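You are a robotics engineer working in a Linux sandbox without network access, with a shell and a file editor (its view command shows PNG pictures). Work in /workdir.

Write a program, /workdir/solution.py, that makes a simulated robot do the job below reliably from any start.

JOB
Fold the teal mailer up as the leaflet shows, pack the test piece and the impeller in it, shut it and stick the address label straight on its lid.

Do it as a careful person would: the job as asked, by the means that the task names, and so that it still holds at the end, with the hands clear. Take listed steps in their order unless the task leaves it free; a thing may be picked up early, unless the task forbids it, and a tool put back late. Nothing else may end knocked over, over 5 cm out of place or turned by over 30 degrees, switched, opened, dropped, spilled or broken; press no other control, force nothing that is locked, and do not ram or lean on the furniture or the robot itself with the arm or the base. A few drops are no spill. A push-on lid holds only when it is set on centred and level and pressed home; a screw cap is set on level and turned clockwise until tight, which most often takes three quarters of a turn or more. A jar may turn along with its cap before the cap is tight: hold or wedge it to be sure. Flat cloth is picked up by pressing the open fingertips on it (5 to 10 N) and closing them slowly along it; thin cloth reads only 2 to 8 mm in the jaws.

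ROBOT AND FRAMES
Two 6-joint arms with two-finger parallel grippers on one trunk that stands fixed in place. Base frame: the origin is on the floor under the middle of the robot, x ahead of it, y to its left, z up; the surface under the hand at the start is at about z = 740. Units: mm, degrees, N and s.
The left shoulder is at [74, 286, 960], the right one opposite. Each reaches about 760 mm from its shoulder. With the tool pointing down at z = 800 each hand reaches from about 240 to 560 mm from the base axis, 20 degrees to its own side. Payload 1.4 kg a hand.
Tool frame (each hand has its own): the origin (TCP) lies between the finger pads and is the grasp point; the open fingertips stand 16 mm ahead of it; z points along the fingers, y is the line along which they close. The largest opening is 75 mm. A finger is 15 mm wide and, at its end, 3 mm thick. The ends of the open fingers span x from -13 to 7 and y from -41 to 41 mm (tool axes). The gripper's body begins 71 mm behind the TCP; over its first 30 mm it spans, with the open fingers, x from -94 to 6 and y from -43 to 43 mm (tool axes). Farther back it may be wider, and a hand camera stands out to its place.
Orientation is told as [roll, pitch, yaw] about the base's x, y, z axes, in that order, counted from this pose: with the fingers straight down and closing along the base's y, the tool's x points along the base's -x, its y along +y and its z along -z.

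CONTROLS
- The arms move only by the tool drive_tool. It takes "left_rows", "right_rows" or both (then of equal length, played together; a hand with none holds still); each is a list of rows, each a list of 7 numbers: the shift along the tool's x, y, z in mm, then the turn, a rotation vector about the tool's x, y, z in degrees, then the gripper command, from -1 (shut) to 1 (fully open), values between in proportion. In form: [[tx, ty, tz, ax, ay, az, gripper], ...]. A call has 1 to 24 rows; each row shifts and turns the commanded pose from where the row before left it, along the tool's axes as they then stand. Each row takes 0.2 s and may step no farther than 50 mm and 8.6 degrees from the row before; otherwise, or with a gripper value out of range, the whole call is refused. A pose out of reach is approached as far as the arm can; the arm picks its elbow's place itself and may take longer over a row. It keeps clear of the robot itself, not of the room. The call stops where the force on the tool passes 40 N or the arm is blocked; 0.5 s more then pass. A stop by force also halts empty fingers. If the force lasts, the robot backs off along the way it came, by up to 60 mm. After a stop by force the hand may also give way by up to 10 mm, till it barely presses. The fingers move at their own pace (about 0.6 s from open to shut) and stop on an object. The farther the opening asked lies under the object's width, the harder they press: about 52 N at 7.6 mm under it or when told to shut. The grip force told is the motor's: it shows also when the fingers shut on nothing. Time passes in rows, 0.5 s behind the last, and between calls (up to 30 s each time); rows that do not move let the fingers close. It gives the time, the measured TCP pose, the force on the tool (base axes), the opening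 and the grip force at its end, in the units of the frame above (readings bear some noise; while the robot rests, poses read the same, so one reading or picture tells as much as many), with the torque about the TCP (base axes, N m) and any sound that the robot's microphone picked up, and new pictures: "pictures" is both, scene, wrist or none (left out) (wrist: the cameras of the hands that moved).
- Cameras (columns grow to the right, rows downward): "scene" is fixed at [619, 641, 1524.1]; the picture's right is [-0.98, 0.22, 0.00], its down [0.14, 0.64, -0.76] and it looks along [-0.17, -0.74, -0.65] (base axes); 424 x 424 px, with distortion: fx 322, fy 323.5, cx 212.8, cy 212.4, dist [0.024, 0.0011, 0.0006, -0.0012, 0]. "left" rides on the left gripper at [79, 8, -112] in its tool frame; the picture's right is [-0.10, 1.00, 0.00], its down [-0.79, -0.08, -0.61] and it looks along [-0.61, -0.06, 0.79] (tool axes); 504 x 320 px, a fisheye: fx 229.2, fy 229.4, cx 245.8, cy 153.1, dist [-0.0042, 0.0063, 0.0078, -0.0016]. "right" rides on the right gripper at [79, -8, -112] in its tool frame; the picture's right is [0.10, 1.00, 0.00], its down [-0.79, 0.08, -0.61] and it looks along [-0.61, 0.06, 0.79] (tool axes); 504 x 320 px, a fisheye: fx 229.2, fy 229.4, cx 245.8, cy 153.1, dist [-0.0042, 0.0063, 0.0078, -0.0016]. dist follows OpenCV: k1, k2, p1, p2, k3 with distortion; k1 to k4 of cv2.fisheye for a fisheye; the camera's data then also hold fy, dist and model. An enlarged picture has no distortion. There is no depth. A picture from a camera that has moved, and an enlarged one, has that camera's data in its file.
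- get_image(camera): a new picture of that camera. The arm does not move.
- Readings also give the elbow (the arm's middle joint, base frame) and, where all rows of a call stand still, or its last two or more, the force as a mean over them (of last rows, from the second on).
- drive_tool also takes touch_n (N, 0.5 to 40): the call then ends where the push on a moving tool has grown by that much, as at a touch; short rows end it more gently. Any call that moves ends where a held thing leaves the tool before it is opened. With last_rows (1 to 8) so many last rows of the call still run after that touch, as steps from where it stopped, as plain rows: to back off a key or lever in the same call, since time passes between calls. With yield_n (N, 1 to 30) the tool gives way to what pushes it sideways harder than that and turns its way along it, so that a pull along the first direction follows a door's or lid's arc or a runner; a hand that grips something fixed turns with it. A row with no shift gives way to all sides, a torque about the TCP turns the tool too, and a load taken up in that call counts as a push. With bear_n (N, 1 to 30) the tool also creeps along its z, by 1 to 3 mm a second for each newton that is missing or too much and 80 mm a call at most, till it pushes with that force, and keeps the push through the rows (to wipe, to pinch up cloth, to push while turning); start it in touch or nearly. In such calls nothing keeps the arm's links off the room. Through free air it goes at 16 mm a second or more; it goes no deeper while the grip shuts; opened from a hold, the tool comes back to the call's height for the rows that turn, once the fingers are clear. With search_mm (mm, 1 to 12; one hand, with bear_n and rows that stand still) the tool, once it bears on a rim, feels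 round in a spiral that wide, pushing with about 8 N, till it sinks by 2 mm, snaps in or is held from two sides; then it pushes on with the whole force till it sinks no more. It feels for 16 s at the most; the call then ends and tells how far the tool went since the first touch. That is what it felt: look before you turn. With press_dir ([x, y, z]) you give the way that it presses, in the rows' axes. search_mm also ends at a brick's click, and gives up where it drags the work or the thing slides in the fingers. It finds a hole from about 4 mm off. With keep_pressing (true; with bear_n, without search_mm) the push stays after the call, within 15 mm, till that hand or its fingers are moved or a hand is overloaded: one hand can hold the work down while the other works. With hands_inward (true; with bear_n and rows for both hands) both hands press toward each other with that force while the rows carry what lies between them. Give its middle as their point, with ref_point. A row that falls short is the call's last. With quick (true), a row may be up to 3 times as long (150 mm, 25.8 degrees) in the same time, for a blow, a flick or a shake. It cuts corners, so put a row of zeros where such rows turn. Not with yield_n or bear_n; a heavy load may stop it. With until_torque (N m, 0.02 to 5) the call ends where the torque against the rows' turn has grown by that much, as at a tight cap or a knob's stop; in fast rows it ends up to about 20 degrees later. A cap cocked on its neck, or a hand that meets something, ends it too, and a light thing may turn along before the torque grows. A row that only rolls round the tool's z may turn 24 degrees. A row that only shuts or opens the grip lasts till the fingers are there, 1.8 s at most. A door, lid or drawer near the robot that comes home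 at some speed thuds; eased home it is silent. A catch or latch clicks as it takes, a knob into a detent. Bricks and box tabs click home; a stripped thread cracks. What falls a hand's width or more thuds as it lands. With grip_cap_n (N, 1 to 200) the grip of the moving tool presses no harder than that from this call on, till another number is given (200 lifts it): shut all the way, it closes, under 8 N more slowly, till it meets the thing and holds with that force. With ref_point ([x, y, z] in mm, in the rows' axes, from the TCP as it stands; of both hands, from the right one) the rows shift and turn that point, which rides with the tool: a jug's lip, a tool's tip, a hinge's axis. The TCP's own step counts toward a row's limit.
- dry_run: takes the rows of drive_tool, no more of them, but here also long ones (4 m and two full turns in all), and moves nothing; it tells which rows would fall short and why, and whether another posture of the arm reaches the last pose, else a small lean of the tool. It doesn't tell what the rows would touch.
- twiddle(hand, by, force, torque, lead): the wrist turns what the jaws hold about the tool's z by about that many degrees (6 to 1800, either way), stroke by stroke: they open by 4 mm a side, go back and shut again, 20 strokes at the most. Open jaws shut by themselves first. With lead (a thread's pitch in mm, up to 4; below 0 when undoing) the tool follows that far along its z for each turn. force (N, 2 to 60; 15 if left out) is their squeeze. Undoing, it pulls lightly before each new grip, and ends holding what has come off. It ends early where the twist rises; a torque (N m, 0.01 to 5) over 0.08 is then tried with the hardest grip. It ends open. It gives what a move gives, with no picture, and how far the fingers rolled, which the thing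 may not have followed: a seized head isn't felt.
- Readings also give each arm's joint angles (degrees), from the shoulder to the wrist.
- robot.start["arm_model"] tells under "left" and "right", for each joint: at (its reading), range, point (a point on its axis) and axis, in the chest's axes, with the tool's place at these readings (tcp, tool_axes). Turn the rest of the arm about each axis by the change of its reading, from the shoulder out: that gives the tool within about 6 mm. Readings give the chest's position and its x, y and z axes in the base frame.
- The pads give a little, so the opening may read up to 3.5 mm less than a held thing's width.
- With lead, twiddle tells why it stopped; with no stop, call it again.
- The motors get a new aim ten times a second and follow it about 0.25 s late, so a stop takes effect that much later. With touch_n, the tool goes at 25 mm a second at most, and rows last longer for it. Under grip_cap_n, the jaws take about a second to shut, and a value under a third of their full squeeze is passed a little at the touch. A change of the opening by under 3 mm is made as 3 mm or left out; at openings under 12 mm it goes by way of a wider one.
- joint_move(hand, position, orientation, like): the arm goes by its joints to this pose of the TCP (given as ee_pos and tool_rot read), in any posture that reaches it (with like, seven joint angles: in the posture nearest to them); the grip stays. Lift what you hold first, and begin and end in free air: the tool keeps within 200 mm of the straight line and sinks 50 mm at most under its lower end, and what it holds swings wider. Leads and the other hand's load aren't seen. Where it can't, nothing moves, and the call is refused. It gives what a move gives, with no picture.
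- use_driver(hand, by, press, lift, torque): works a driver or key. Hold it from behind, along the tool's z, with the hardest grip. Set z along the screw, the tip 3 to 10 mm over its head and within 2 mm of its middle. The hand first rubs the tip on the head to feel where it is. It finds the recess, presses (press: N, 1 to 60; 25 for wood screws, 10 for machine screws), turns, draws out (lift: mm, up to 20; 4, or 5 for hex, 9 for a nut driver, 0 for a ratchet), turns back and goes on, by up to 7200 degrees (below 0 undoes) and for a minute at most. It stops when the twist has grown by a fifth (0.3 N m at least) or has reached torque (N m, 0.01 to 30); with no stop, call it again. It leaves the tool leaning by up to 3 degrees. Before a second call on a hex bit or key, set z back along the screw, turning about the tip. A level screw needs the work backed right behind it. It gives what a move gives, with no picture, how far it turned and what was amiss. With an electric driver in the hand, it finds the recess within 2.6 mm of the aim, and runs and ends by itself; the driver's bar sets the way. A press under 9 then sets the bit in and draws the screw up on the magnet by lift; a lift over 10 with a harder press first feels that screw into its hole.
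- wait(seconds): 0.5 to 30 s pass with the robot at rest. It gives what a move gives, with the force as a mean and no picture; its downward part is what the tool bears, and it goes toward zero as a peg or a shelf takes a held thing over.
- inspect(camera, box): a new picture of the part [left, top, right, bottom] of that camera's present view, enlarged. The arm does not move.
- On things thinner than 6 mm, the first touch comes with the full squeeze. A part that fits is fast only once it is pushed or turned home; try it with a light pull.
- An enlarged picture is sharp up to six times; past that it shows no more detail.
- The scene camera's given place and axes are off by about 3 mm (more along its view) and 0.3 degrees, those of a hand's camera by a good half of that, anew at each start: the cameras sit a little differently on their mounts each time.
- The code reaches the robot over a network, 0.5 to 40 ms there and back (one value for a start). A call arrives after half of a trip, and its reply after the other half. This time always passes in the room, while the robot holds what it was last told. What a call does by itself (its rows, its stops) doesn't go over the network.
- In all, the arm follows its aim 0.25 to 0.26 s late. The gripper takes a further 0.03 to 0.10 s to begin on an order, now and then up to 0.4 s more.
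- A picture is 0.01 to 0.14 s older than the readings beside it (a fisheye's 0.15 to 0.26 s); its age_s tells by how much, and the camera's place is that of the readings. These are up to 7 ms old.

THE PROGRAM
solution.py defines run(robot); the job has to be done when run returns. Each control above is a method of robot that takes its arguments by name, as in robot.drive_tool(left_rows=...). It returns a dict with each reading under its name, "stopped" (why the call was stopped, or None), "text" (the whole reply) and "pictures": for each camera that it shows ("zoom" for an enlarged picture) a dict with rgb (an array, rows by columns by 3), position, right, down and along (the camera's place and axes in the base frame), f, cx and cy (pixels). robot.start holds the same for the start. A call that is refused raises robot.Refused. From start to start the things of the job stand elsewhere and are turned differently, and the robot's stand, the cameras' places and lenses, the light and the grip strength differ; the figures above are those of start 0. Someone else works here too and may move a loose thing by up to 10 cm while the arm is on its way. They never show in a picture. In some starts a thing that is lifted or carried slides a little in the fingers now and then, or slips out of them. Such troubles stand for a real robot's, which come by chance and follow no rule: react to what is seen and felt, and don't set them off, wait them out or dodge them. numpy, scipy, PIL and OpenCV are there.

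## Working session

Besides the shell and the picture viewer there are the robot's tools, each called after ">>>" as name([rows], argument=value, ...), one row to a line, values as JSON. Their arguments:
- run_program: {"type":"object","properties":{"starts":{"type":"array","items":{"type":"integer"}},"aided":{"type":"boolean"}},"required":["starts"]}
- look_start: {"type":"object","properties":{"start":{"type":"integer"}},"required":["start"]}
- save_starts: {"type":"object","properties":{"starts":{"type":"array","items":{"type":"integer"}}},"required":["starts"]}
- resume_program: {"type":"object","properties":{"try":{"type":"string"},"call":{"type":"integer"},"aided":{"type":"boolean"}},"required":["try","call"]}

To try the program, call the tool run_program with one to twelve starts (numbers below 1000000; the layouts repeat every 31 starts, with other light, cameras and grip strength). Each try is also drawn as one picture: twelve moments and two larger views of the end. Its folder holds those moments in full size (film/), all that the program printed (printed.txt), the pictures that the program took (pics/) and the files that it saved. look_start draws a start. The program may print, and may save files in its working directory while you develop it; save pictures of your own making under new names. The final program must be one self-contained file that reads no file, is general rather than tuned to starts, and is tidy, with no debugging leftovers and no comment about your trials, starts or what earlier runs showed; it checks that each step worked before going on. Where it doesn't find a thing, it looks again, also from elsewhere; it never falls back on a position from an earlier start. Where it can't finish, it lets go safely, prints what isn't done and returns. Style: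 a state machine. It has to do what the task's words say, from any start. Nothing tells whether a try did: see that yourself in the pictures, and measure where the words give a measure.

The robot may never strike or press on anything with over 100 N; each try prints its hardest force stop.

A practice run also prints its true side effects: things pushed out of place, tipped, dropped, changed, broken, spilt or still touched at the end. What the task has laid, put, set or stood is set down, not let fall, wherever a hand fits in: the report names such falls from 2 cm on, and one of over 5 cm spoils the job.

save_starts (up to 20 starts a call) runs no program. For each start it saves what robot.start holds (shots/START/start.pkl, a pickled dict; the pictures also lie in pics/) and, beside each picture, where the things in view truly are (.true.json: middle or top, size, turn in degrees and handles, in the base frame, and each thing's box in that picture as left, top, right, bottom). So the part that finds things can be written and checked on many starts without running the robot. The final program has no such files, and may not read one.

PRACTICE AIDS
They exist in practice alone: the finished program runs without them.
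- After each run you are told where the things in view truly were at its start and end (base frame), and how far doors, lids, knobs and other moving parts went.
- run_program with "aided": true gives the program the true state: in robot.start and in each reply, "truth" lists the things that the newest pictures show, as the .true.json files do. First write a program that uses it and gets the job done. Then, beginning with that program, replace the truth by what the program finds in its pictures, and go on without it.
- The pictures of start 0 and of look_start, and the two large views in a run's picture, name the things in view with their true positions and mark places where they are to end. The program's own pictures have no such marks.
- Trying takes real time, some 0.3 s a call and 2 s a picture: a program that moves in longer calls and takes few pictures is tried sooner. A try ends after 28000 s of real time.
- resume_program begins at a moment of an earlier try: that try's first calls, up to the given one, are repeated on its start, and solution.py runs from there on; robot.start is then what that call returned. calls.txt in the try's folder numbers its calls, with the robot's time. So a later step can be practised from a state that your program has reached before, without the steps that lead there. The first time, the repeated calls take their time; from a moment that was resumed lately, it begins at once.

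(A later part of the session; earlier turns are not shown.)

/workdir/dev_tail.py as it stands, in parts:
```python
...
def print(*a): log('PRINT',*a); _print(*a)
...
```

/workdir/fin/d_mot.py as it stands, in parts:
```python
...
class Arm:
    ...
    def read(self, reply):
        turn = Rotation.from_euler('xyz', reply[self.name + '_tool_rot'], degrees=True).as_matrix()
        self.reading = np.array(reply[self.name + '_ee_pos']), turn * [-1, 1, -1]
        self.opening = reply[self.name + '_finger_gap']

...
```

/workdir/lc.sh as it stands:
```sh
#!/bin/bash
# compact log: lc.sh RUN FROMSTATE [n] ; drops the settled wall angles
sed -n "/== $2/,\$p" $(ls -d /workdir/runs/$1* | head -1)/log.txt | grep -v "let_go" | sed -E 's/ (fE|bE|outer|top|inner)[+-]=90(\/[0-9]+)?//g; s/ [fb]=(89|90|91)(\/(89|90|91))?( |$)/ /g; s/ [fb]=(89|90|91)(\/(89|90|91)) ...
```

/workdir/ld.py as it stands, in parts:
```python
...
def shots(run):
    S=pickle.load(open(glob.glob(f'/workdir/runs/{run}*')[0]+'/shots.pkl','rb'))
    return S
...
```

```bash
cd /workdir && W=190 ./lc.sh 100_start97 peel 60 | grep -v "^smooth\|^fit" | head -30
```

```text
== peel
seek label [227.7 -334.2 815. ] err [-4.3 0.8] yaw -112 -112.0
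SHORT ["row 5 (row 5: the arm would meet the robot's body; short by 9.0 mm and 0.0 degrees)"]
regain play
stopped at {'left': array([-58.8, 6.7, 102. , 63.4, 88.4, 1.9]), 'right': array([45.6, 29.2, 126.7, 58.6, 121.2, -2.4])}
peel:2023 r tip [160. -362.1 107.5] err [0. 0. 0.] push [0. 0. 0.] gap 74.7
end cpu 9 f=87/89 b=86 lid=90/92 flap=90/88 fE+=93 bE+=92 wing+=90 fE-=92 bE-=88 wing-=90/103
PRINT Trying to peel the label off: row 5 (row 5: the arm would meet the robot's body; short by 9.0 mm and 0.0 degrees)
== peel
seek label [227.7 -334. 815. ] err [-4.3 1. ] yaw -112 -112.0
peel:2023 r tip [169.4 -407.9 60.9] err [-0.9 -0.3 -1.1] push [0.3 -0.1 0. ] gap 75.0
peel:2024 r tip [184.2 -396.9 82.5] err [-1.4 -1.1 -1. ] push [1.2 -0.2 -0.7] gap 0.0
peel:2025 r tip [204.3 -379.2 170.5] err [-1.6 0.9 0.5] push [1.7 -0.7 -1.3] gap 0.0
grip -20 [0. 0. -1. 0.7 0.7 0. ] 70
end cpu 10 f=87/89 b=86 lid=90/92 flap=90/88 fE+=93 bE+=92 wing+=90 fE-=92 bE-=88 wing-=90
== aim_label
aim_label:2034 r tip [1.9 -11.3 128.5] err [-3.1 -0.3 0.5] push [0.4 1.9 0. ] gap 0.0
label fit seen 0.00 [480.5 40.9 852. ] yaw -59.6 pitch -37 true [233.0, -335.0, 816.0] -113.0 1 [814.0, 817.0] in box [212.2 -398.2 75. ] -54.0
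label fit seen 0.26 [499.5 9.2 871.9] yaw -88.4 pitch -30 true [233.0, -335.0, 816.0] -113.0 1 [814.0, 817.0] in box [212.2 -398.2 75. ] -54.0
end cpu 2 box 465,52,-59 err -6.7,2.9,-0.6 f=87/89 b=86/91 lid=90/92 flap=90/88 fE+=93 bE+=92 wing+=90 fE-=92 bE-=88 wing-=90/103
PRINT Trying to bring the label over the lid: the label is not in the jaws
== rethink
reconsider lid 13561 12542 10657 10539 8149 7326 6825 6149 4688 4334 5181 3410 4273 5031 4537 1457 5027 5296 4144 696 5233 4906 2658 0 | wing+ 2160 335 0 | wing- 1168 312 0
reconsider lid 13523 12515 10626 10509 8148 7313 6796 6146 4687 4315 5159 3392 4253 5008 4526 1431 5005 5272 4122 679 5235 4909 2659 0 | wing+ 2164 335 0 | wing- 1168 315 0
reconsider lid 13530 12521 10639 10514 8140 7313 6797 6147 4698 4325 5170 3403 4258 5017 4531 1435 5010 5281 4126 684 5232 4917 2661 0 | wing+ 2165 336 0 | wing- 1172 312 0
end cpu 7 f=87/89 b=86/91 lid=86/92 flap=90/88 fE+=93 bE+=92 wing+=90 fE-=92 bE-=88 wing-=90/103
== peel
seek label [229.1 -334.1 815. ] err [-3.9 0.9] yaw -112 -113.0
peel:2023 r tip [169.7 -407.9 62.5] err [-0.1 -0.7 0.5] push [-0.2 0.3 0.4] gap 75.0
peel:2024 r tip [197.9 -389.8 102.1] err [12.5 5.8 18.7] push [1.8 -3.7 -7.4] gap 0.6
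```

```bash
cd /workdir && W=190 ./lc.sh 100_start97 peel 100 | grep -v "^smooth\|^fit" | tail -n +31 | head -30; python3 - <<'EOF'
exec(open('/workdir/ld.py').read())
S=shots('100_start97'); print([(i,s['name'],s['state']) for i,s in enumerate(S)][-14:])
EOF
```

```text
peel:2025 r tip [208. -378.2 170.8] err [2.2 2. 0.8] push [-0.8 -0.4 -0.1] gap 0.0
grip -20 [0. 0. -1. 0.7 0.7 0. ] 70
end cpu 7 f=87/89 b=86 lid=86/92 flap=90 fE+=93 bE+=92 wing+=90 fE-=92 bE-=88 wing-=90
== aim_label
aim_label:2034 r tip [2.8 -11.5 130.1] err [-2.2 -0.5 2.1] push [0.6 -0.1 -0.3] gap 0.0
label fit seen 0.63 [480.7 38.4 857. ] yaw -59.6 pitch -37 true [481.0, 33.0, 858.0] -59.0 32 [832.0, 885.0] in box [24.5 3.9 117. ] 0.0
end cpu 2 box 465,52,-59 err -7.4,3.6,-0.8 f=87/89 b=86/91 lid=86/92 flap=90 fE+=93 bE+=92 wing+=90 fE-=92 bE-=88 wing-=90/103
== stick
stick:2064 r tip [2.7 -19.3 90.2] err [-3.3 5.6 18.2] push [0.6 -0.6 -2.5] gap 0.0
stick:2065 l tip [28.8 31.7 72.4] err [3.8 -0.3 8.4] push [1.6 -0. -8.4] gap 0.0
stick:2066 r tip [2.2 -40.8 93.2] err [-3.9 9.1 13.2] push [0.4 -2.5 -1.9] gap 12.0
stick:2067 r tip [9.7 -72.5 107.5] err [3.4 -1.6 1.5] push [-0.2 -0.1 -1. ] gap 12.0
stick:2068 l tip [24.2 28.3 106.7] err [-0.8 -3.7 -0.3] push [0.1 0.4 -1.1] gap 0.0
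end cpu 0 box 464,52,-59 err -6.4,3.6,-0.8 f=87/89 b=86/91 lid=86/91 flap=90 fE+=93 bE+=92 wing+=90 fE-=92 bE-=88 wing-=90/103
== smooth
label fit seen 1.00 [463.7 30.7 805. ] yaw -57.8 pitch 0 true [468.0, 27.0, 804.0] -57.0 2 [801.0, 806.0] in box [23.5 -9.4 63. ] 2.0
end cpu 3 box 464,52,-59 err -5.0,1.3,-1.1 f=87/89 b=86/91 lid=86/91 flap=90 fE+=93 bE+=92 wing+=90 fE-=92 bE-=88 wing-=90/103
[(3, 'right', 'peel'), (4, 'right', 'peel'), (5, 'right', 'peel'), (6, 'left', 'aim_label'), (7, 'scene', 'aim_label'), (8, 'scene', 'rethink'), (9, 'left', 'rethink'), (10, 'right', 'rethink'), (11, 'right', 'peel'), (12, 'right', 'peel'), (13, 'left', 'aim_label'), (14, 'scene', 'aim_label'), (15, 'left', 'smooth'), (16, 'scene', 'smooth')]
```

```bash
cd /workdir && python3 mk.py && cat fka.sh && ./fka.sh 3 11 2>&1 | tail -12 | cut -c1-200
```

```text
2301 lines
#!/bin/bash
# fka.sh N N N
cd /workdir; echo "$@" | tr ' ' '\n' | xargs -P 2 -I{} sh -c 'OMP_NUM_THREADS=1 OPENBLAS_NUM_THREADS=1 timeout 500 python3 fk.py {} > /tmp/fk_{}.txt 2>&1'; for i in "$@"; do grep -vE "put.*left table|heard" /tmp/fk_$i.txt | cut -c1-450 | head -${L:-6}; done
--- 3 robot 564 cpu 71 calls 212
[185 484s]   ! peel 2024 right feeder -2
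[187 491s]    grip 0 [ 0. -0.  1.  0.  1.  0.] 55
[190 498s]   ! stick 2062 arms 8
--- 11 robot 563 cpu 73 calls 210
[91 243s]   ! fold_ear 1617 right feeder 2
[182 479s]   ! peel 2024 right feeder -2
[184 487s]    grip 0 [ 0.  0. -1.  0.  1.  0.] 55
[187 495s]   ! stick 2062 arms 8
```

>>> run_program(starts=[93,94,96,98,101,103,135,105,106,107], aided=true)

```text
start 93: the program ran to its end; ended at 874 s after 424 calls; force stops 0; side effects: none; picture: runs/101_start93/film.png
truly, at the start (base frame, mm): teal mailer middle [487.0, -158.0, 741.0], turned 99.0 degrees; test piece middle [434.0, 111.0, 749.0], turned 162.0 degrees; teal mailer inside top [483.0, -158.0, 743.0], turned 99.0 degrees; impeller middle [428.0, 209.0, 749.0], turned -119.0 degrees; address label middle [477.0, -477.0, 815.0], turned -125.0 degrees; teal mailer left lid wing middle [331.0, -289.0, 741.0], turned to 0.0 degrees (shut 90.0, open 0.0); teal mailer left back ear middle [420.0, -285.0, 741.0], turned to 0.0 degrees (shut 90.0, open 0.0); teal mailer lid middle [315.0, -185.0, 741.0], turned to -0.0 degrees (shut 90.0, open 0.0); teal mailer back wall middle [400.0, -172.0, 741.0], turned to -0.0 degrees (shut 90.0, open 0.0); teal mailer left outer wall middle [507.0, -281.0, 741.0], turned to -0.0 degrees (shut 90.0, open 0.0); teal mailer tuck flap middle [233.0, -198.0, 741.0], turned to -0.0 degrees (shut 90.0, open 0.0); teal mailer right inner wall middle [457.0, 34.0, 741.0], turned to 0.0 degrees (shut 90.0, open 0.0); teal mailer left wall top middle [512.0, -316.0, 741.0], turned to 0.0 degrees (shut 90.0, open 0.0); teal mailer right back ear middle [384.0, -58.0, 741.0], turned to 0.0 degrees (shut 90.0, open 0.0); teal mailer right wall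 top middle [462.0, 0.0, 741.0], turned to 0.0 degrees (shut 90.0, open 0.0); teal mailer left inner wall middle [518.0, -350.0, 741.0], turned to 0.0 degrees (shut 90.0, open 0.0)
truly, at the end (base frame, mm): teal mailer middle [344.0, 39.0, 741.0], turned -131.0 degrees; test piece middle [548.0, 378.0, 749.0], turned -81.0 degrees; teal mailer inside top [347.0, 36.0, 743.0], turned -131.0 degrees; impeller middle [429.0, 439.0, 749.0], turned -98.0 degrees; address label middle [477.0, -477.0, 815.0], turned -125.0 degrees; teal mailer left front ear middle [364.0, 149.0, 780.0], turned to 74.3 degrees (shut 90.0, open 0.0); teal mailer left inner wall middle [471.0, 184.0, 754.0], turned to 1.1 degrees (shut 90.0, open 0.0); teal mailer left wall top middle [449.0, 159.0, 749.0], turned to 1.1 degrees (shut 90.0, open 0.0); label feeder middle [508.0, -499.0, 777.0], turned -125.0 degrees; teal mailer left lid wing middle [461.0, 77.0, 860.0], turned to -0.6 degrees (shut 90.0, open 0.0); teal mailer left outer wall middle [426.0, 133.0, 745.0], turned to 6.3 degrees (shut 90.0, open 0.0); teal mailer front wall middle [286.0, 89.0, 765.0], turned to 49.7 degrees (shut 90.0, open 0.0); teal mailer left back ear middle [430.0, 87.0, 773.0], turned to 83.4 degrees (shut 90.0, open 0.0); teal mailer tuck flap middle [395.0, -6.0, 942.0], turned to -0.6 degrees (shut 90.0, open 0.0); teal mailer lid middle [391.0, -3.0, 859.0], turned to -0.2 degrees (shut 90.0, open 0.0); teal mailer right front ear middle [244.0, 10.0, 781.0], turned to 96.3 degrees (shut 90.0, open 0.0)
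truly, parts that move: teal mailer left lid wing turns from 90 (shut) to 0 (open) degrees: 0 at the start, -0.7 to 0.1 on the way, -0.6 at the end; teal mailer left back ear turns from 90 (shut) to 0 (open) degrees: 0 at the start, -50 to 172 on the way, 83.4 at the end; teal mailer lid turns from 90 (shut) to 0 (open) degrees: -0 at the start, -4.1 to 0.4 on the way, -0.2 at the end; teal mailer back wall turns from 90 (shut) to 0 (open) degrees: -0 at the start, -0 to 154.3 on the way, 87.1 at the end; teal mailer left outer wall turns from 90 (shut) to 0 (open) degrees: -0 at the start, -0 to 12.3 on the way, 6.3 at the end; teal mailer tuck flap turns from 90 (shut) to 0 (open) degrees: -0 at the start, -0.7 to 0.1 on the way, -0.6 at the end; teal mailer right inner wall turns from 90 (shut) to 0 (open) degrees: 0 at the start, 0 to 0.8 on the way, 0.8 at the end; teal mailer left wall top turns from 90 (shut) to 0 (open) degrees: 0 at the start, 0 to 1.1 on the way, 1.1 at the end
Trying to roll the right wall: the side has not come up
Trying to roll the right wall: the right hand cannot reach [ 181. -149.  879.]
Trying to hold the front wall upright: the front wall is out of reach
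Trying to hold the front wall upright: the front wall is out of reach
Trying to hold the front wall upright: the front wall is out of reach
Trying to hold the front wall upright: the front wall is out of reach
Trying to hold the front wall upright: the front wall is out of reach
Trying to hold the front wall upright: the front wall is out of reach
Not done: hold the front wall upright, turn the left ears in, hold the left ears, turn the right ears in, roll the right wall, hold the right wall, roll the left wall, bring the mailer near, pack the test piece, pack the impeller, turn the wings in, turn the flap in, shut the lid, turn the mailer, peel the label off, bring the label over the lid, lay the label on the lid, press the label on straight

start 94: the program ran to its end; ended at 375 s after 231 calls; force stops 0; side effects: none; picture: runs/101_start94/film.png
truly, at the start (base frame, mm): teal mailer middle [382.0, -144.0, 741.0], turned -118.0 degrees; test piece middle [242.0, 75.0, 749.0], turned 118.0 degrees; teal mailer inside top [385.0, -146.0, 743.0], turned -118.0 degrees; impeller middle [325.0, 183.0, 749.0], turned 154.0 degrees; address label middle [338.0, -453.0, 815.0], turned -80.0 degrees; teal mailer right wall top middle [307.0, -286.0, 741.0], turned to 0.0 degrees (shut 90.0, open 0.0); teal mailer right outer wall middle [323.0, -255.0, 741.0], turned to -0.0 degrees (shut 90.0, open 0.0); teal mailer right inner wall middle [291.0, -316.0, 741.0], turned to 0.0 degrees (shut 90.0, open 0.0); teal mailer right front ear middle [251.0, -205.0, 741.0], turned to -0.0 degrees (shut 90.0, open 0.0); teal mailer left front ear middle [359.0, -2.0, 741.0], turned to -0.0 degrees (shut 90.0, open 0.0); teal mailer right back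 ear middle [405.0, -286.0, 741.0], turned to 0.0 degrees (shut 90.0, open 0.0); teal mailer front wall middle [304.0, -103.0, 741.0], turned to 0.0 degrees (shut 90.0, open 0.0); label feeder middle [375.0, -447.0, 777.0], turned -80.0 degrees; teal mailer left outer wall middle [440.0, -34.0, 741.0], turned to -0.0 degrees (shut 90.0, open 0.0); teal mailer left wall top middle [456.0, -3.0, 741.0], turned to 0.0 degrees (shut 90.0, open 0.0); teal mailer left inner wall middle [472.0, 28.0, 741.0], turned to 0.0 degrees (shut 90.0, open 0.0)
truly, at the end (base frame, mm): teal mailer middle [382.0, -144.0, 741.0], turned -118.0 degrees; test piece middle [242.0, 75.0, 749.0], turned 118.0 degrees; teal mailer inside top [385.0, -146.0, 743.0], turned -118.0 degrees; impeller middle [325.0, 183.0, 749.0], turned 154.0 degrees; address label middle [338.0, -453.0, 815.0], turned -80.0 degrees; label feeder middle [375.0, -447.0, 777.0], turned -80.0 degrees; teal mailer right inner wall middle [291.0, -316.0, 741.0], turned to 0.0 degrees (shut 90.0, open 0.0); teal mailer right wall top middle [307.0, -286.0, 741.0], turned to 0.0 degrees (shut 90.0, open 0.0); teal mailer right outer wall middle [323.0, -255.0, 741.0], turned to -0.0 degrees (shut 90.0, open 0.0); teal mailer right back ear middle [405.0, -286.0, 741.0], turned to 0.0 degrees (shut 90.0, open 0.0); teal mailer right front ear middle [251.0, -205.0, 741.0], turned to -0.0 degrees (shut 90.0, open 0.0); teal mailer right lid wing middle [487.0, -319.0, 741.0], turned to 0.0 degrees (shut 90.0, open 0.0)
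truly, parts that move: teal mailer right wall top turns from 90 (shut) to 0 (open) degrees: 0 at the start, 0 to 0 on the way, 0 at the end; teal mailer right outer wall turns from 90 (shut) to 0 (open) degrees: -0 at the start, -0 to -0 on the way, -0 at the end; teal mailer right inner wall turns from 90 (shut) to 0 (open) degrees: 0 at the start, 0 to 0 on the way, 0 at the end; teal mailer right front ear turns from 90 (shut) to 0 (open) degrees: -0 at the start, -0 to -0 on the way, -0 at the end; teal mailer left front ear turns from 90 (shut) to 0 (open) degrees: -0 at the start, -0 to -0 on the way, -0 at the end; teal mailer right back ear turns from 90 (shut) to 0 (open) degrees: 0 at the start, 0 to 0 on the way, 0 at the end; teal mailer front wall turns from 90 (shut) to 0 (open) degrees: 0 at the start, 0 to 0 on the way, 0 at the end; teal mailer left outer wall turns from 90 (shut) to 0 (open) degrees: -0 at the start, -0 to -0 on the way, -0 at the end
Trying to move the parts out of the way: row 3 (row 3: the arm would meet the robot's body; short by 12.0 mm and 0.0 degrees)
Trying to move the parts out of the way: row 3 (row 3: the arm would meet the robot's body; short by 12.0 mm and 0.0 degrees)
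Trying to move the parts out of the way: row 3 (row 3: the arm would meet the robot's body; short by 10.0 mm and 0.0 degrees)
Trying to move the parts out of the way: row 3 (row 3: the arm would meet the robot's body; short by 11.0 mm and 0.0 degrees)
Trying to move the parts out of the way: row 3 (row 3: the arm would meet the robot's body; short by 15.0 mm and 0.0 degrees)
Trying to move the parts out of the way: row 3 (row 3: the arm would meet the robot's body; short by 12.0 mm and 0.0 degrees)
Not done: move the parts out of the way, lay the flat mailer out, take the front wall, fold the back wall up, fold the front wall up, hold the front wall upright, turn the left ears in, hold the left ears, turn the right ears in, roll the right wall, hold the right wall, roll the left wall, bring the mailer near, pack the test piece, pack the impeller, turn the wings in, turn the flap in, shut the lid, turn the mailer, peel the label off, bring the label over the lid, lay the label on the lid, press the label on straight

start 96: the program ran to its end; ended at 998 s after 476 calls; force stops 0; side effects: none; picture: runs/101_start96/film.png
truly, at the start (base frame, mm): teal mailer middle [544.0, -1.0, 741.0], turned 51.0 degrees; test piece middle [538.0, 310.0, 749.0], turned 69.0 degrees; teal mailer inside top [541.0, 1.0, 743.0], turned 51.0 degrees; impeller middle [651.0, 234.0, 749.0], turned 14.0 degrees; address label middle [353.0, -389.0, 815.0], turned -91.0 degrees; teal mailer tuck flap middle [344.0, 161.0, 741.0], turned to -0.0 degrees (shut 90.0, open 0.0); teal mailer lid middle [409.0, 108.0, 741.0], turned to -0.0 degrees (shut 90.0, open 0.0); teal mailer left lid wing middle [342.0, 27.0, 741.0], turned to 0.0 degrees (shut 90.0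, open 0.0); teal mailer left back ear middle [404.0, -36.0, 741.0], turned to 0.0 degrees (shut 90.0, open 0.0); teal mailer right lid wing middle [475.0, 191.0, 741.0], turned to 0.0 degrees (shut 90.0, open 0.0); teal mailer left inner wall middle [422.0, -152.0, 741.0], turned to 0.0 degrees (shut 90.0, open 0.0); teal mailer left wall top middle [444.0, -126.0, 741.0], turned to 0.0 degrees (shut 90.0, open 0.0); teal mailer back wall middle [476.0, 54.0, 741.0], turned to -0.0 degrees (shut 90.0, open 0.0); teal mailer left outer wall middle [465.0, -98.0, 741.0], turned to -0.0 degrees (shut 90.0, open 0.0); teal mailer right back ear middle [549.0, 143.0, 741.0], turned to 0.0 degrees (shut 90.0, open 0.0); teal mailer left front ear middle [539.0, -145.0, 741.0], turned to -0.0 degrees (shut 90.0, open 0.0)
truly, at the end (base frame, mm): address label middle [478.0, 39.0, 804.0], turned -57.0 degrees; label feeder middle [391.0, -389.0, 777.0], turned -91.0 degrees; teal mailer left wall top middle [415.0, 130.0, 805.0], turned to 80.8 degrees (shut 90.0, open 0.0); teal mailer left outer wall middle [413.0, 133.0, 773.0], turned to 89.7 degrees (shut 90.0, open 0.0); teal mailer left inner wall middle [417.0, 127.0, 775.0], turned to 98.5 degrees (shut 90.0, open 0.0); teal mailer left lid wing middle [423.0, 120.0, 780.0], turned to 102.7 degrees (shut 90.0, open 0.0); teal mailer lid middle [465.0, 55.0, 802.0], turned to 91.5 degrees (shut 90.0, open 0.0); teal mailer back wall middle [511.0, 86.0, 773.0], turned to 90.9 degrees (shut 90.0, open 0.0); teal mailer tuck flap middle [420.0, 25.0, 772.0], turned to 88.1 degrees (shut 90.0, open 0.0); teal mailer front wall middle [417.0, 23.0, 773.0], turned to 89.4 degrees (shut 90.0, open 0.0)
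truly, parts that move: teal mailer tuck flap turns from 90 (shut) to 0 (open) degrees: -0 at the start, -0 to 115.2 on the way, 88.1 at the end; teal mailer lid turns from 90 (shut) to 0 (open) degrees: -0 at the start, -1.6 to 91.5 on the way, 91.5 at the end; teal mailer left lid wing turns from 90 (shut) to 0 (open) degrees: 0 at the start, -0.3 to 172 on the way, 102.7 at the end; teal mailer left back ear turns from 90 (shut) to 0 (open) degrees: 0 at the start, -42 to 172 on the way, 90 at the end; teal mailer right lid wing turns from 90 (shut) to 0 (open) degrees: 0 at the start, -1.4 to 172 on the way, 103.1 at the end; teal mailer left inner wall turns from 90 (shut) to 0 (open) degrees: 0 at the start, 0 to 110 on the way, 98.5 at the end; teal mailer left wall top turns from 90 (shut) to 0 (open) degrees: 0 at the start, 0 to 81.1 on the way, 80.8 at the end; teal mailer back wall turns from 90 (shut) to 0 (open) degrees: -0 at the start, -0 to 152.1 on the way, 90.9 at the end
Trying to pack the impeller: the impeller is not in the jaws

start 98: the program ran to its end; ended at 989 s after 473 calls; force stops 1, the hardest at 40 N; side effects: none; picture: runs/101_start98/film.png
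truly, at the start (base frame, mm): teal mailer middle [471.0, -45.0, 741.0], turned 19.0 degrees; test piece middle [442.0, 373.0, 749.0], turned 167.0 degrees; teal mailer inside top [469.0, -41.0, 743.0], turned 19.0 degrees; impeller middle [575.0, 233.0, 749.0], turned 153.0 degrees; address label middle [368.0, -412.0, 815.0], turned -91.0 degrees; teal mailer left wall top middle [320.0, -98.0, 741.0], turned to 0.0 degrees (shut 90.0, open 0.0); teal mailer left inner wall middle [287.0, -110.0, 741.0], turned to 0.0 degrees (shut 90.0, open 0.0); teal mailer tuck flap middle [385.0, 197.0, 741.0], turned to -0.0 degrees (shut 90.0, open 0.0); teal mailer left outer wall middle [353.0, -87.0, 741.0], turned to -0.0 degrees (shut 90.0, open 0.0); teal mailer lid middle [413.0, 119.0, 741.0], turned to -0.0 degrees (shut 90.0, open 0.0); teal mailer left front ear middle [391.0, -165.0, 741.0], turned to -0.0 degrees (shut 90.0, open 0.0); teal mailer left back ear middle [333.0, -2.0, 741.0], turned to 0.0 degrees (shut 90.0, open 0.0); teal mailer left lid wing middle [313.0, 85.0, 741.0], turned to 0.0 degrees (shut 90.0, open 0.0); teal mailer right lid wing middle [512.0, 155.0, 741.0], turned to 0.0 degrees (shut 90.0, open 0.0); teal mailer back wall middle [441.0, 38.0, 741.0], turned to -0.0 degrees (shut 90.0, open 0.0); teal mailer front wall middle [500.0, -128.0, 741.0], turned to 0.0 degrees (shut 90.0, open 0.0)
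truly, at the end (base frame, mm): address label middle [479.0, 39.0, 804.0], turned -57.0 degrees; label feeder middle [406.0, -413.0, 777.0], turned -91.0 degrees; teal mailer left wall top middle [413.0, 131.0, 805.0], turned to 80.7 degrees (shut 90.0, open 0.0); teal mailer left outer wall middle [411.0, 133.0, 773.0], turned to 89.7 degrees (shut 90.0, open 0.0); teal mailer left inner wall middle [415.0, 128.0, 775.0], turned to 98.5 degrees (shut 90.0, open 0.0); teal mailer left lid wing middle [421.0, 120.0, 780.0], turned to 102.7 degrees (shut 90.0, open 0.0); teal mailer lid middle [464.0, 56.0, 802.0], turned to 91.5 degrees (shut 90.0, open 0.0); teal mailer back wall middle [510.0, 88.0, 773.0], turned to 90.9 degrees (shut 90.0, open 0.0); teal mailer tuck flap middle [419.0, 26.0, 772.0], turned to 88.1 degrees (shut 90.0, open 0.0); teal mailer front wall middle [416.0, 24.0, 773.0], turned to 89.4 degrees (shut 90.0, open 0.0)
truly, parts that move: teal mailer left wall top turns from 90 (shut) to 0 (open) degrees: 0 at the start, 0 to 80.8 on the way, 80.7 at the end; teal mailer left inner wall turns from 90 (shut) to 0 (open) degrees: 0 at the start, 0 to 110.9 on the way, 98.5 at the end; teal mailer tuck flap turns from 90 (shut) to 0 (open) degrees: -0 at the start, -0.2 to 115.2 on the way, 88.1 at the end; teal mailer left outer wall turns from 90 (shut) to 0 (open) degrees: -0 at the start, -0 to 90.4 on the way, 89.7 at the end; teal mailer lid turns from 90 (shut) to 0 (open) degrees: -0 at the start, -1.4 to 91.5 on the way, 91.5 at the end; teal mailer left front ear turns from 90 (shut) to 0 (open) degrees: -0 at the start, -0 to 172 on the way, 90 at the end; teal mailer left back ear turns from 90 (shut) to 0 (open) degrees: 0 at the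 start, -41.6 to 172 on the way, 90 at the end; teal mailer left lid wing turns from 90 (shut) to 0 (open) degrees: 0 at the start, -0.8 to 172 on the way, 102.7 at the end
Trying to lay the flat mailer out: stopped in row 20 (left hand): the force on the tool passed its limit at 40 N
Trying to lay the flat mailer out: row 10 (row 10: the arm would meet the robot's body; short by 7.0 mm and 0.0 degrees)

start 101: the program ran to its end; ended at 1419 s after 709 calls; force stops 0; side effects: none; picture: runs/101_start101/film.png
truly, at the start (base frame, mm): teal mailer middle [433.0, 55.0, 741.0], turned -97.0 degrees; test piece middle [575.0, 260.0, 749.0], turned -56.0 degrees; teal mailer inside top [437.0, 54.0, 743.0], turned -97.0 degrees; impeller middle [495.0, 429.0, 749.0], turned -89.0 degrees; address label middle [418.0, -324.0, 815.0], turned -88.0 degrees; teal mailer left front ear middle [360.0, 179.0, 741.0], turned to -0.0 degrees (shut 90.0, open 0.0); teal mailer left wall top middle [452.0, 214.0, 741.0], turned to 0.0 degrees (shut 90.0, open 0.0); teal mailer left outer wall middle [448.0, 179.0, 741.0], turned to -0.0 degrees (shut 90.0, open 0.0); teal mailer left inner wall middle [456.0, 248.0, 741.0], turned to 0.0 degrees (shut 90.0, open 0.0); teal mailer right front ear middle [334.0, -49.0, 741.0], turned to -0.0 degrees (shut 90.0, open 0.0); teal mailer front wall middle [346.0, 65.0, 741.0], turned to 0.0 degrees (shut 90.0, open 0.0); teal mailer right outer wall middle [419.0, -69.0, 741.0], turned to -0.0 degrees (shut 90.0, open 0.0); teal mailer right wall top middle [415.0, -104.0, 741.0], turned to 0.0 degrees (shut 90.0, open 0.0); teal mailer left back ear middle [532.0, 159.0, 741.0], turned to 0.0 degrees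 (shut 90.0, open 0.0); teal mailer right inner wall middle [411.0, -138.0, 741.0], turned to 0.0 degrees (shut 90.0, open 0.0); teal mailer back wall middle [521.0, 45.0, 741.0], turned to -0.0 degrees (shut 90.0, open 0.0)
truly, at the end (base frame, mm): teal mailer middle [416.0, 82.0, 741.0], turned -89.0 degrees; test piece middle [603.0, 379.0, 749.0], turned -82.0 degrees; teal mailer inside top [420.0, 82.0, 743.0], turned -89.0 degrees; impeller middle [424.0, 438.0, 749.0], turned -70.0 degrees; address label middle [418.0, -324.0, 815.0], turned -88.0 degrees; label feeder middle [456.0, -323.0, 777.0], turned -88.0 degrees; teal mailer left inner wall middle [413.0, 276.0, 752.0], turned to 0.5 degrees (shut 90.0, open 0.0); teal mailer right wall top middle [418.0, -50.0, 794.0], turned to 41.3 degrees (shut 90.0, open 0.0); teal mailer right lid wing middle [475.0, -22.0, 860.0], turned to -1.3 degrees (shut 90.0, open 0.0); teal mailer right inner wall middle [418.0, -20.0, 807.0], turned to 69.0 degrees (shut 90.0, open 0.0); teal mailer left wall top middle [413.0, 242.0, 748.0], turned to 0.5 degrees (shut 90.0, open 0.0); teal mailer right outer wall middle [418.0, -31.0, 766.0], turned to 51.5 degrees (shut 90.0, open 0.0); teal mailer right front ear middle [362.0, -9.0, 781.0], turned to 89.7 degrees (shut 90.0, open 0.0)
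truly, parts that move: teal mailer left front ear turns from 90 (shut) to 0 (open) degrees: -0 at the start, -0 to 172 on the way, 90.2 at the end; teal mailer left wall top turns from 90 (shut) to 0 (open) degrees: 0 at the start, 0 to 2.9 on the way, 0.5 at the end; teal mailer left outer wall turns from 90 (shut) to 0 (open) degrees: -0 at the start, -0 to 19.8 on the way, 5.4 at the end; teal mailer left inner wall turns from 90 (shut) to 0 (open) degrees: 0 at the start, 0 to 1.4 on the way, 0.5 at the end; teal mailer right front ear turns from 90 (shut) to 0 (open) degrees: -0 at the start, -0 to 168.6 on the way, 89.7 at the end; teal mailer front wall turns from 90 (shut) to 0 (open) degrees: 0 at the start, 0 to 95.2 on the way, 51.6 at the end; teal mailer right outer wall turns from 90 (shut) to 0 (open) degrees: -0 at the start, -0 to 90.5 on the way, 51.5 at the end; teal mailer right wall top turns from 90 (shut) to 0 (open) degrees: 0 at the start, 0 to 74.3 on the way, 41.3 at the end
Trying to roll the right wall: the right wall does not click home
Trying to roll the right wall: the right wall does not click home
Trying to roll the right wall: the right wall does not click home
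Trying to roll the right wall: the right wall does not click home
Trying to roll the right wall: the right wall does not click home
Trying to roll the right wall: the right wall does not click home
Not done: roll the right wall, hold the right wall, roll the left wall, bring the mailer near, pack the test piece, pack the impeller, turn the wings in, turn the flap in, shut the lid, turn the mailer, peel the label off, bring the label over the lid, lay the label on the lid, press the label on straight

start 103: the program ran to its end; ended at 944 s after 451 calls; force stops 0; side effects: none; picture: runs/101_start103/film.png
truly, at the start (base frame, mm): teal mailer middle [483.0, -36.0, 741.0], turned -130.0 degrees; test piece middle [417.0, 219.0, 749.0], turned -109.0 degrees; teal mailer inside top [486.0, -39.0, 743.0], turned -130.0 degrees; impeller middle [536.0, 425.0, 749.0], turned 169.0 degrees; address label middle [419.0, -375.0, 815.0], turned -101.0 degrees; teal mailer right inner wall middle [359.0, -186.0, 741.0], turned to 0.0 degrees (shut 90.0, open 0.0); teal mailer right wall top middle [381.0, -159.0, 741.0], turned to 0.0 degrees (shut 90.0, open 0.0); teal mailer right front ear middle [343.0, -70.0, 741.0], turned to -0.0 degrees (shut 90.0, open 0.0); teal mailer right outer wall middle [403.0, -133.0, 741.0], turned to -0.0 degrees (shut 90.0, open 0.0); teal mailer front wall middle [416.0, 20.0, 741.0], turned to 0.0 degrees (shut 90.0, open 0.0); teal mailer left front ear middle [490.0, 108.0, 741.0], turned to -0.0 degrees (shut 90.0, open 0.0); teal mailer right back ear middle [477.0, -180.0, 741.0], turned to 0.0 degrees (shut 90.0, open 0.0); teal mailer left outer wall middle [563.0, 60.0, 741.0], turned to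 -0.0 degrees (shut 90.0, open 0.0); teal mailer back wall middle [551.0, -92.0, 741.0], turned to -0.0 degrees (shut 90.0, open 0.0); teal mailer left wall top middle [585.0, 87.0, 741.0], turned to 0.0 degrees (shut 90.0, open 0.0); label feeder middle [456.0, -383.0, 777.0], turned -101.0 degrees
truly, at the end (base frame, mm): address label middle [480.0, 36.0, 804.0], turned -55.0 degrees; label feeder middle [456.0, -383.0, 777.0], turned -101.0 degrees
truly, parts that move: teal mailer right inner wall turns from 90 (shut) to 0 (open) degrees: 0 at the start, 0 to 112 on the way, 97.8 at the end; teal mailer right wall top turns from 90 (shut) to 0 (open) degrees: 0 at the start, 0 to 84.2 on the way, 81.5 at the end; teal mailer right front ear turns from 90 (shut) to 0 (open) degrees: -0 at the start, -0 to 170.2 on the way, 89.9 at the end; teal mailer right outer wall turns from 90 (shut) to 0 (open) degrees: -0 at the start, -0 to 90.5 on the way, 89.6 at the end; teal mailer front wall turns from 90 (shut) to 0 (open) degrees: 0 at the start, -0.1 to 95 on the way, 89.4 at the end; teal mailer left front ear turns from 90 (shut) to 0 (open) degrees: -0 at the start, -0 to 172 on the way, 89.8 at the end; teal mailer right back ear turns from 90 (shut) to 0 (open) degrees: 0 at the start, -45 to 172 on the way, 90 at the end; teal mailer left outer wall turns from 90 (shut) to 0 (open) degrees: -0 at the start, -0 to 90.4 on the way, 89.6 at the end

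start 135: the program ran to its end; ended at 1016 s after 497 calls; force stops 1, the hardest at 40 N; side effects: none; picture: runs/101_start135/film.png
truly, at the start (base frame, mm): teal mailer middle [487.0, 111.0, 741.0], turned -74.0 degrees; test piece middle [302.0, 181.0, 749.0], turned 76.0 degrees; teal mailer inside top [491.0, 112.0, 743.0], turned -74.0 degrees; impeller middle [450.0, 425.0, 749.0], turned 102.0 degrees; address label middle [437.0, -255.0, 815.0], turned -125.0 degrees; teal mailer left front ear middle [373.0, 199.0, 741.0], turned to -0.0 degrees (shut 90.0, open 0.0); teal mailer left wall top middle [444.0, 265.0, 741.0], turned to 0.0 degrees (shut 90.0, open 0.0); teal mailer left inner wall middle [435.0, 298.0, 741.0], turned to 0.0 degrees (shut 90.0, open 0.0); teal mailer left outer wall middle [454.0, 232.0, 741.0], turned to -0.0 degrees (shut 90.0, open 0.0); teal mailer right front ear middle [435.0, -23.0, 741.0], turned to -0.0 degrees (shut 90.0, open 0.0); teal mailer front wall middle [403.0, 88.0, 741.0], turned to 0.0 degrees (shut 90.0, open 0.0); teal mailer left back ear middle [540.0, 245.0, 741.0], turned to 0.0 degrees (shut 90.0, open 0.0); teal mailer right outer wall middle [521.0, -9.0, 741.0], turned to -0.0 degrees (shut 90.0, open 0.0); teal mailer right wall top middle [530.0, -43.0, 741.0], turned to 0.0 degrees (shut 90.0, open 0.0); teal mailer right inner wall middle [539.0, -76.0, 741.0], turned to 0.0 degrees (shut 90.0, open 0.0); teal mailer back wall middle [572.0, 135.0, 741.0], turned to -0.0 degrees (shut 90.0, open 0.0)
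truly, at the end (base frame, mm): address label middle [477.0, 60.0, 804.0], turned -58.0 degrees; label feeder middle [468.0, -277.0, 777.0], turned -125.0 degrees
truly, parts that move: teal mailer left front ear turns from 90 (shut) to 0 (open) degrees: -0 at the start, -0 to 172 on the way, 89.7 at the end; teal mailer left wall top turns from 90 (shut) to 0 (open) degrees: 0 at the start, 0 to 82.8 on the way, 81.5 at the end; teal mailer left inner wall turns from 90 (shut) to 0 (open) degrees: 0 at the start, 0 to 112.1 on the way, 97.8 at the end; teal mailer left outer wall turns from 90 (shut) to 0 (open) degrees: -0 at the start, -0 to 90.4 on the way, 89.6 at the end; teal mailer right front ear turns from 90 (shut) to 0 (open) degrees: -0 at the start, -0 to 170.1 on the way, 89.5 at the end; teal mailer front wall turns from 90 (shut) to 0 (open) degrees: 0 at the start, 0 to 94.2 on the way, 89.4 at the end; teal mailer left back ear turns from 90 (shut) to 0 (open) degrees: 0 at the start, -56.9 to 172 on the way, 89.7 at the end; teal mailer right outer wall turns from 90 (shut) to 0 (open) degrees: -0 at the start, -0 to 90.6 on the way, 89.6 at the end
Trying to move the parts out of the way: the impeller is not in the jaws
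Trying to lay the flat mailer out: stopped in row 24 (right hand): the force on the tool passed its limit at 40 N

start 105: the program ran to its end; ended at 907 s after 446 calls; force stops 0; side effects: none; picture: runs/101_start105/film.png
truly, at the start (base frame, mm): teal mailer middle [448.0, 20.0, 741.0], turned -118.0 degrees; test piece middle [458.0, 385.0, 749.0], turned 28.0 degrees; teal mailer inside top [452.0, 18.0, 743.0], turned -118.0 degrees; impeller middle [341.0, 354.0, 749.0], turned -39.0 degrees; address label middle [530.0, -398.0, 815.0], turned -67.0 degrees; teal mailer right wall top middle [374.0, -122.0, 741.0], turned to 0.0 degrees (shut 90.0, open 0.0); teal mailer right front ear middle [318.0, -42.0, 741.0], turned to -0.0 degrees (shut 90.0, open 0.0); teal mailer right inner wall middle [358.0, -152.0, 741.0], turned to 0.0 degrees (shut 90.0, open 0.0); teal mailer right outer wall middle [390.0, -91.0, 741.0], turned to -0.0 degrees (shut 90.0, open 0.0); teal mailer front wall middle [371.0, 61.0, 741.0], turned to 0.0 degrees (shut 90.0, open 0.0); teal mailer right back ear middle [472.0, -122.0, 741.0], turned to 0.0 degrees (shut 90.0, open 0.0); teal mailer left front ear middle [425.0, 162.0, 741.0], turned to -0.0 degrees (shut 90.0, open 0.0); teal mailer back wall middle [526.0, -21.0, 741.0], turned to -0.0 degrees (shut 90.0, open 0.0); teal mailer left outer wall middle [506.0, 131.0, 741.0], turned to -0.0 degrees (shut 90.0, open 0.0); teal mailer right lid wing middle [554.0, -154.0, 741.0], turned to 0.0 degrees (shut 90.0, open 0.0); teal mailer left wall top middle [523.0, 162.0, 741.0], turned to 0.0 degrees (shut 90.0, open 0.0)
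truly, at the end (base frame, mm): address label middle [480.0, 44.0, 804.0], turned -54.0 degrees; label feeder middle [565.0, -384.0, 777.0], turned -67.0 degrees; teal mailer left wall top middle [412.0, 137.0, 805.0], turned to 80.9 degrees (shut 90.0, open 0.0); teal mailer left outer wall middle [410.0, 140.0, 773.0], turned to 89.6 degrees (shut 90.0, open 0.0); teal mailer left inner wall middle [414.0, 134.0, 775.0], turned to 98.4 degrees (shut 90.0, open 0.0); teal mailer left lid wing middle [421.0, 127.0, 780.0], turned to 102.7 degrees (shut 90.0, open 0.0); teal mailer lid middle [465.0, 65.0, 802.0], turned to 91.5 degrees (shut 90.0, open 0.0); teal mailer back wall middle [510.0, 97.0, 773.0], turned to 90.9 degrees (shut 90.0, open 0.0); teal mailer tuck flap middle [422.0, 33.0, 772.0], turned to 88.1 degrees (shut 90.0, open 0.0); teal mailer front wall middle [419.0, 31.0, 773.0], turned to 89.4 degrees (shut 90.0, open 0.0)
truly, parts that move: teal mailer right wall top turns from 90 (shut) to 0 (open) degrees: 0 at the start, 0 to 83.4 on the way, 81.7 at the end; teal mailer right front ear turns from 90 (shut) to 0 (open) degrees: -0 at the start, -0 to 170.6 on the way, 90 at the end; teal mailer right inner wall turns from 90 (shut) to 0 (open) degrees: 0 at the start, 0 to 106.5 on the way, 97.6 at the end; teal mailer right outer wall turns from 90 (shut) to 0 (open) degrees: -0 at the start, -0 to 90.6 on the way, 89.6 at the end; teal mailer front wall turns from 90 (shut) to 0 (open) degrees: 0 at the start, 0 to 94.5 on the way, 89.4 at the end; teal mailer right back ear turns from 90 (shut) to 0 (open) degrees: 0 at the start, -53 to 172 on the way, 90 at the end; teal mailer left front ear turns from 90 (shut) to 0 (open) degrees: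 -0 at the start, -0 to 169.9 on the way, 89.9 at the end; teal mailer back wall turns from 90 (shut) to 0 (open) degrees: -0 at the start, -0 to 155.3 on the way, 90.9 at the end

start 106: the program ran to its end; ended at 993 s after 478 calls; force stops 0; side effects: none; picture: runs/101_start106/film.png
truly, at the start (base frame, mm): teal mailer middle [457.0, -5.0, 741.0], turned -110.0 degrees; test piece middle [322.0, 287.0, 749.0], turned -118.0 degrees; teal mailer inside top [461.0, -6.0, 743.0], turned -110.0 degrees; impeller middle [412.0, 315.0, 749.0], turned 120.0 degrees; address label middle [504.0, -295.0, 815.0], turned -115.0 degrees; teal mailer left front ear middle [415.0, 133.0, 741.0], turned to -0.0 degrees (shut 90.0, open 0.0); teal mailer left wall top middle [512.0, 146.0, 741.0], turned to 0.0 degrees (shut 90.0, open 0.0); teal mailer left outer wall middle [500.0, 113.0, 741.0], turned to -0.0 degrees (shut 90.0, open 0.0); teal mailer right front ear middle [337.0, -83.0, 741.0], turned to -0.0 degrees (shut 90.0, open 0.0); teal mailer left inner wall middle [524.0, 178.0, 741.0], turned to 0.0 degrees (shut 90.0, open 0.0); teal mailer front wall middle [375.0, 25.0, 741.0], turned to 0.0 degrees (shut 90.0, open 0.0); teal mailer right outer wall middle [415.0, -122.0, 741.0], turned to -0.0 degrees (shut 90.0, open 0.0); teal mailer right wall top middle [403.0, -155.0, 741.0], turned to 0.0 degrees (shut 90.0, open 0.0); teal mailer right inner wall middle [391.0, -187.0, 741.0], turned to 0.0 degrees (shut 90.0, open 0.0); teal mailer left back ear middle [578.0, 74.0, 741.0], turned to 0.0 degrees (shut 90.0, open 0.0); teal mailer right back ear middle [499.0, -142.0, 741.0], turned to 0.0 degrees (shut 90.0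, open 0.0)
truly, at the end (base frame, mm): address label middle [471.0, 42.0, 804.0], turned -56.0 degrees; label feeder middle [539.0, -312.0, 777.0], turned -115.0 degrees; teal mailer left wall top middle [410.0, 133.0, 805.0], turned to 80.7 degrees (shut 90.0, open 0.0); teal mailer left outer wall middle [408.0, 136.0, 773.0], turned to 89.7 degrees (shut 90.0, open 0.0); teal mailer left inner wall middle [412.0, 130.0, 775.0], turned to 98.6 degrees (shut 90.0, open 0.0); teal mailer left lid wing middle [419.0, 123.0, 780.0], turned to 102.6 degrees (shut 90.0, open 0.0); teal mailer lid middle [462.0, 59.0, 802.0], turned to 91.4 degrees (shut 90.0, open 0.0); teal mailer back wall middle [508.0, 91.0, 773.0], turned to 91.0 degrees (shut 90.0, open 0.0); teal mailer front wall middle [416.0, 26.0, 773.0], turned to 89.4 degrees (shut 90.0, open 0.0)
truly, parts that move: teal mailer left front ear turns from 90 (shut) to 0 (open) degrees: -0 at the start, -0 to 172 on the way, 89.9 at the end; teal mailer left wall top turns from 90 (shut) to 0 (open) degrees: 0 at the start, 0 to 84.6 on the way, 80.7 at the end; teal mailer left outer wall turns from 90 (shut) to 0 (open) degrees: -0 at the start, -0 to 90.4 on the way, 89.7 at the end; teal mailer right front ear turns from 90 (shut) to 0 (open) degrees: -0 at the start, -0 to 169.2 on the way, 89.6 at the end; teal mailer left inner wall turns from 90 (shut) to 0 (open) degrees: 0 at the start, 0 to 103.4 on the way, 98.6 at the end; teal mailer front wall turns from 90 (shut) to 0 (open) degrees: 0 at the start, 0 to 95.2 on the way, 89.4 at the end; teal mailer right outer wall turns from 90 (shut) to 0 (open) degrees: -0 at the start, -0 to 90.5 on the way, 89.6 at the end; teal mailer right wall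 top turns from 90 (shut) to 0 (open) degrees: 0 at the start, 0 to 85.6 on the way, 82.7 at the end

start 107: the program ran to its end; ended at 928 s after 436 calls; force stops 0; side effects: none; picture: runs/101_start107/film.png
truly, at the start (base frame, mm): teal mailer middle [422.0, -86.0, 741.0], turned -94.0 degrees; test piece middle [441.0, 224.0, 749.0], turned -66.0 degrees; teal mailer inside top [426.0, -86.0, 743.0], turned -94.0 degrees; impeller middle [590.0, 187.0, 749.0], turned -166.0 degrees; address label middle [512.0, -427.0, 815.0], turned -69.0 degrees; teal mailer front wall middle [334.0, -80.0, 741.0], turned to 0.0 degrees (shut 90.0, open 0.0); teal mailer right front ear middle [327.0, -195.0, 741.0], turned to -0.0 degrees (shut 90.0, open 0.0); teal mailer right outer wall middle [413.0, -211.0, 741.0], turned to -0.0 degrees (shut 90.0, open 0.0); teal mailer right wall top middle [411.0, -245.0, 741.0], turned to 0.0 degrees (shut 90.0, open 0.0); teal mailer left front ear middle [343.0, 35.0, 741.0], turned to -0.0 degrees (shut 90.0, open 0.0); teal mailer right inner wall middle [408.0, -280.0, 741.0], turned to 0.0 degrees (shut 90.0, open 0.0); teal mailer back wall middle [510.0, -92.0, 741.0], turned to -0.0 degrees (shut 90.0, open 0.0); teal mailer left outer wall middle [430.0, 39.0, 741.0], turned to -0.0 degrees (shut 90.0, open 0.0); teal mailer right back ear middle [500.0, -207.0, 741.0], turned to 0.0 degrees (shut 90.0, open 0.0); teal mailer left wall top middle [433.0, 73.0, 741.0], turned to 0.0 degrees (shut 90.0, open 0.0); teal mailer left back ear middle [516.0, 23.0, 741.0], turned to 0.0 degrees (shut 90.0, open 0.0)
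truly, at the end (base frame, mm): address label middle [477.0, 44.0, 804.0], turned -57.0 degrees; label feeder middle [548.0, -414.0, 777.0], turned -69.0 degrees
truly, parts that move: teal mailer front wall turns from 90 (shut) to 0 (open) degrees: 0 at the start, 0 to 95.6 on the way, 89.4 at the end; teal mailer right front ear turns from 90 (shut) to 0 (open) degrees: -0 at the start, -0 to 170.4 on the way, 89.8 at the end; teal mailer right outer wall turns from 90 (shut) to 0 (open) degrees: -0 at the start, -0 to 90.5 on the way, 89.6 at the end; teal mailer right wall top turns from 90 (shut) to 0 (open) degrees: 0 at the start, 0 to 83.5 on the way, 81.1 at the end; teal mailer left front ear turns from 90 (shut) to 0 (open) degrees: -0 at the start, -0 to 172 on the way, 89.8 at the end; teal mailer right inner wall turns from 90 (shut) to 0 (open) degrees: 0 at the start, 0 to 109.4 on the way, 98.2 at the end; teal mailer back wall turns from 90 (shut) to 0 (open) degrees: -0 at the start, -0 to 149.6 on the way, 90.9 at the end; teal mailer left outer wall turns from 90 (shut) to 0 (open) degrees: -0 at the start, -0 to 90.4 on the way, 89.6 at the end
```

```bash
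cd /workdir && W=170 ./lc.sh 101_start93 clasp 42 | grep -v "^reconsider"; echo; W=170 ./lc.sh 101_start94 park 8
```

```text
== clasp
fit [69, 70] seen 0.88 box 419,52,-92 err 1.6,-0.3,0.1 f=85/84 b=77/76 bE+=-32/-23
pull_upright:1646 l tip [-92.3 25.3 42.4] err [-3.3 -1.7 -1.5] push [0.4 -0.1 0.9] gap 2.0
pull_upright:1646 r tip [39.9 -56.1 28.8] err [1.9 0.4 -0.7] push [0.8 -1.6 -7.4] gap 2.0
pull_upright:1648 l tip [-91. 16.7 34.6] err [-2. 0.5 0.7] push [0.1 -5.3 0.1] gap 2.0
pull_upright:1649 l tip [-94.8 -20.2 80.7] err [-5.8 1.2 -0.6] push [0.5 -3.4 5.5] gap 26.2
fit [71, 72] seen 0.85 box 418,53,-92 err 2.6,-1.3,0.3 bE+=-32/-23
clasp:1661 l tip [-91.7 -2.6 14.8] err [-1.7 -0.4 -0.1] push [0.3 0.3 -0. ] gap 29.9
clasp:1662 l tip [-92.2 -2.2 14.5] err [-2.2 0. -0.3] push [0.3 0.1 0.6] gap 3.1
clasp:1664 l tip [-89.4 -2.1 14.8] err [0.6 0.9 0.8] push [0.1 -1.5 -6.1] gap 3.1
clasp:1665 l tip [-91.5 -1.9 14.5] err [-1.5 1.1 0.5] push [0.3 0.1 -4.7] gap 2.4
clasp:1667 r tip [76.2 -56.2 88. ] err [1.1 0.3 -0.9] push [-0.2 -0. -0.2] gap 30.3
end cpu 4 box 418,53,-92 err 2.6,-1.3,0.3 bE+=-32
== fold_ears1
fit [73, 74] seen 0.86 box 418,53,-92 err 3.4,0.6,0.3 bE+=-25
fold_ear:1617 r tip [46.6 51.2 31.8] err [-3.2 10.5 10.2] push [0.2 0.8 0.6] gap 0.0
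fold_ear:1619 r tip [99.6 -5.9 101.5] err [-0.4 -1.4 -0.5] push [0.2 -0. 0.2] gap 0.0
fold_ear:1617 r tip [52.8 -46.4 21.1] err [-0.7 -12.9 -0.7] push [-1.3 -1.4 -0.8] gap 0.0
fold_ear:1619 r tip [137.3 -23. 85.8] err [3. -0.8 -2.1] push [-0.8 -0.1 -0.4] gap 0.0
fit [75, 76] seen 0.85 box 419,55,-91 err 3.1,-0.1,-0.5 
end cpu 6 box 419,55,-91 err 3.1,-0.1,-0.5 
== close_side1
fit [77, 78] seen 0.85 box 420,55,-91 err 2.0,0.4,-0.5 b=88/90
raise_side:1685 l tip [-92.5 0.4 18.6] err [-4.6 3.4 1.5] push [2.7 1.8 -4.5] gap 9.5
raise_side:1686 r tip [181.8 -1.2 98.6] err [0.3 -1.2 -2.1] push [-0.4 0.5 0.5] gap 0.0
raise_side:1692 r tip [95.3 -4.5 89.2] err [-4.1 -4.5 -0.1] push [-1. 0.5 -0.1] gap 0.0
raise_side:1692 l tip [-86.7 -5.8 14.3] err [3.3 -2.8 0.3] push [1.5 1. -8.3] gap 2.0
fit [79, 80] seen 0.02 box 345,39,-132 err 77.6,16.1,40.3 b=88/87 outer+=88 top+=5 inner+=4 outer-=0/6
fit [79, 80] seen 0.14 box 345,39,-132 err 11.7,8.5,9.7 b=88/87 outer+=88 top+=5 inner+=4 outer-=0/6
fit [79, 80] seen 0.65 box 345,39,-132 err 1.5,0.8,1.6 b=85/87 outer+=82 top+=5 inner+=4 outer-=0/6
rather [-2886, -2833]
end cpu 6 box 345,39,-132 err 1.5,0.8,1.6 b=85/87 outer+=82 top+=5 inner+=4 outer-=0/6
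PRINT Trying to roll the right wall: the side has not come up
machine:2143 l tip [-124.3 -11.9 13.7] err [1.2 -2.1 -0.3] push [-0.4 0.3 -4.1] gap 2.0
== fold_ears1
fit [81, 82] seen 0.60 box 345,38,-132 err 1.3,0.3,0.5 f=88/86 b=89/87 lid=-3/-0 outer+=82 top+=5 inner+=4 outer-=0/6
end cpu 3 box 345,38,-132 err 1.3,0.3,0.5 f=88/86 b=89/87 lid=-3/-0 outer-=0/6
== close_side1

== park
SHORT ["row 3 (row 3: the arm would meet the robot's body; short by 12.0 mm and 0.0 degrees)"]
regain play
stopped at {'left': array([52.6, 8. , 135.9, 19.9, 87.8, -10.1]), 'right': array([-62.9, 4.1, 103.9, 59.5, 90. , -1.2])}
pick:1192 l tip [-139.8 -242.9 73.2] err [0. 0. 0.] push [0. 0. 0.] gap 75.1
end cpu 2 box 382,-144,-118 err -2.9,0.9,0.2 
PRINT Trying to move the parts out of the way: row 3 (row 3: the arm would meet the robot's body; short by 12.0 mm and 0.0 degrees)
== park
```

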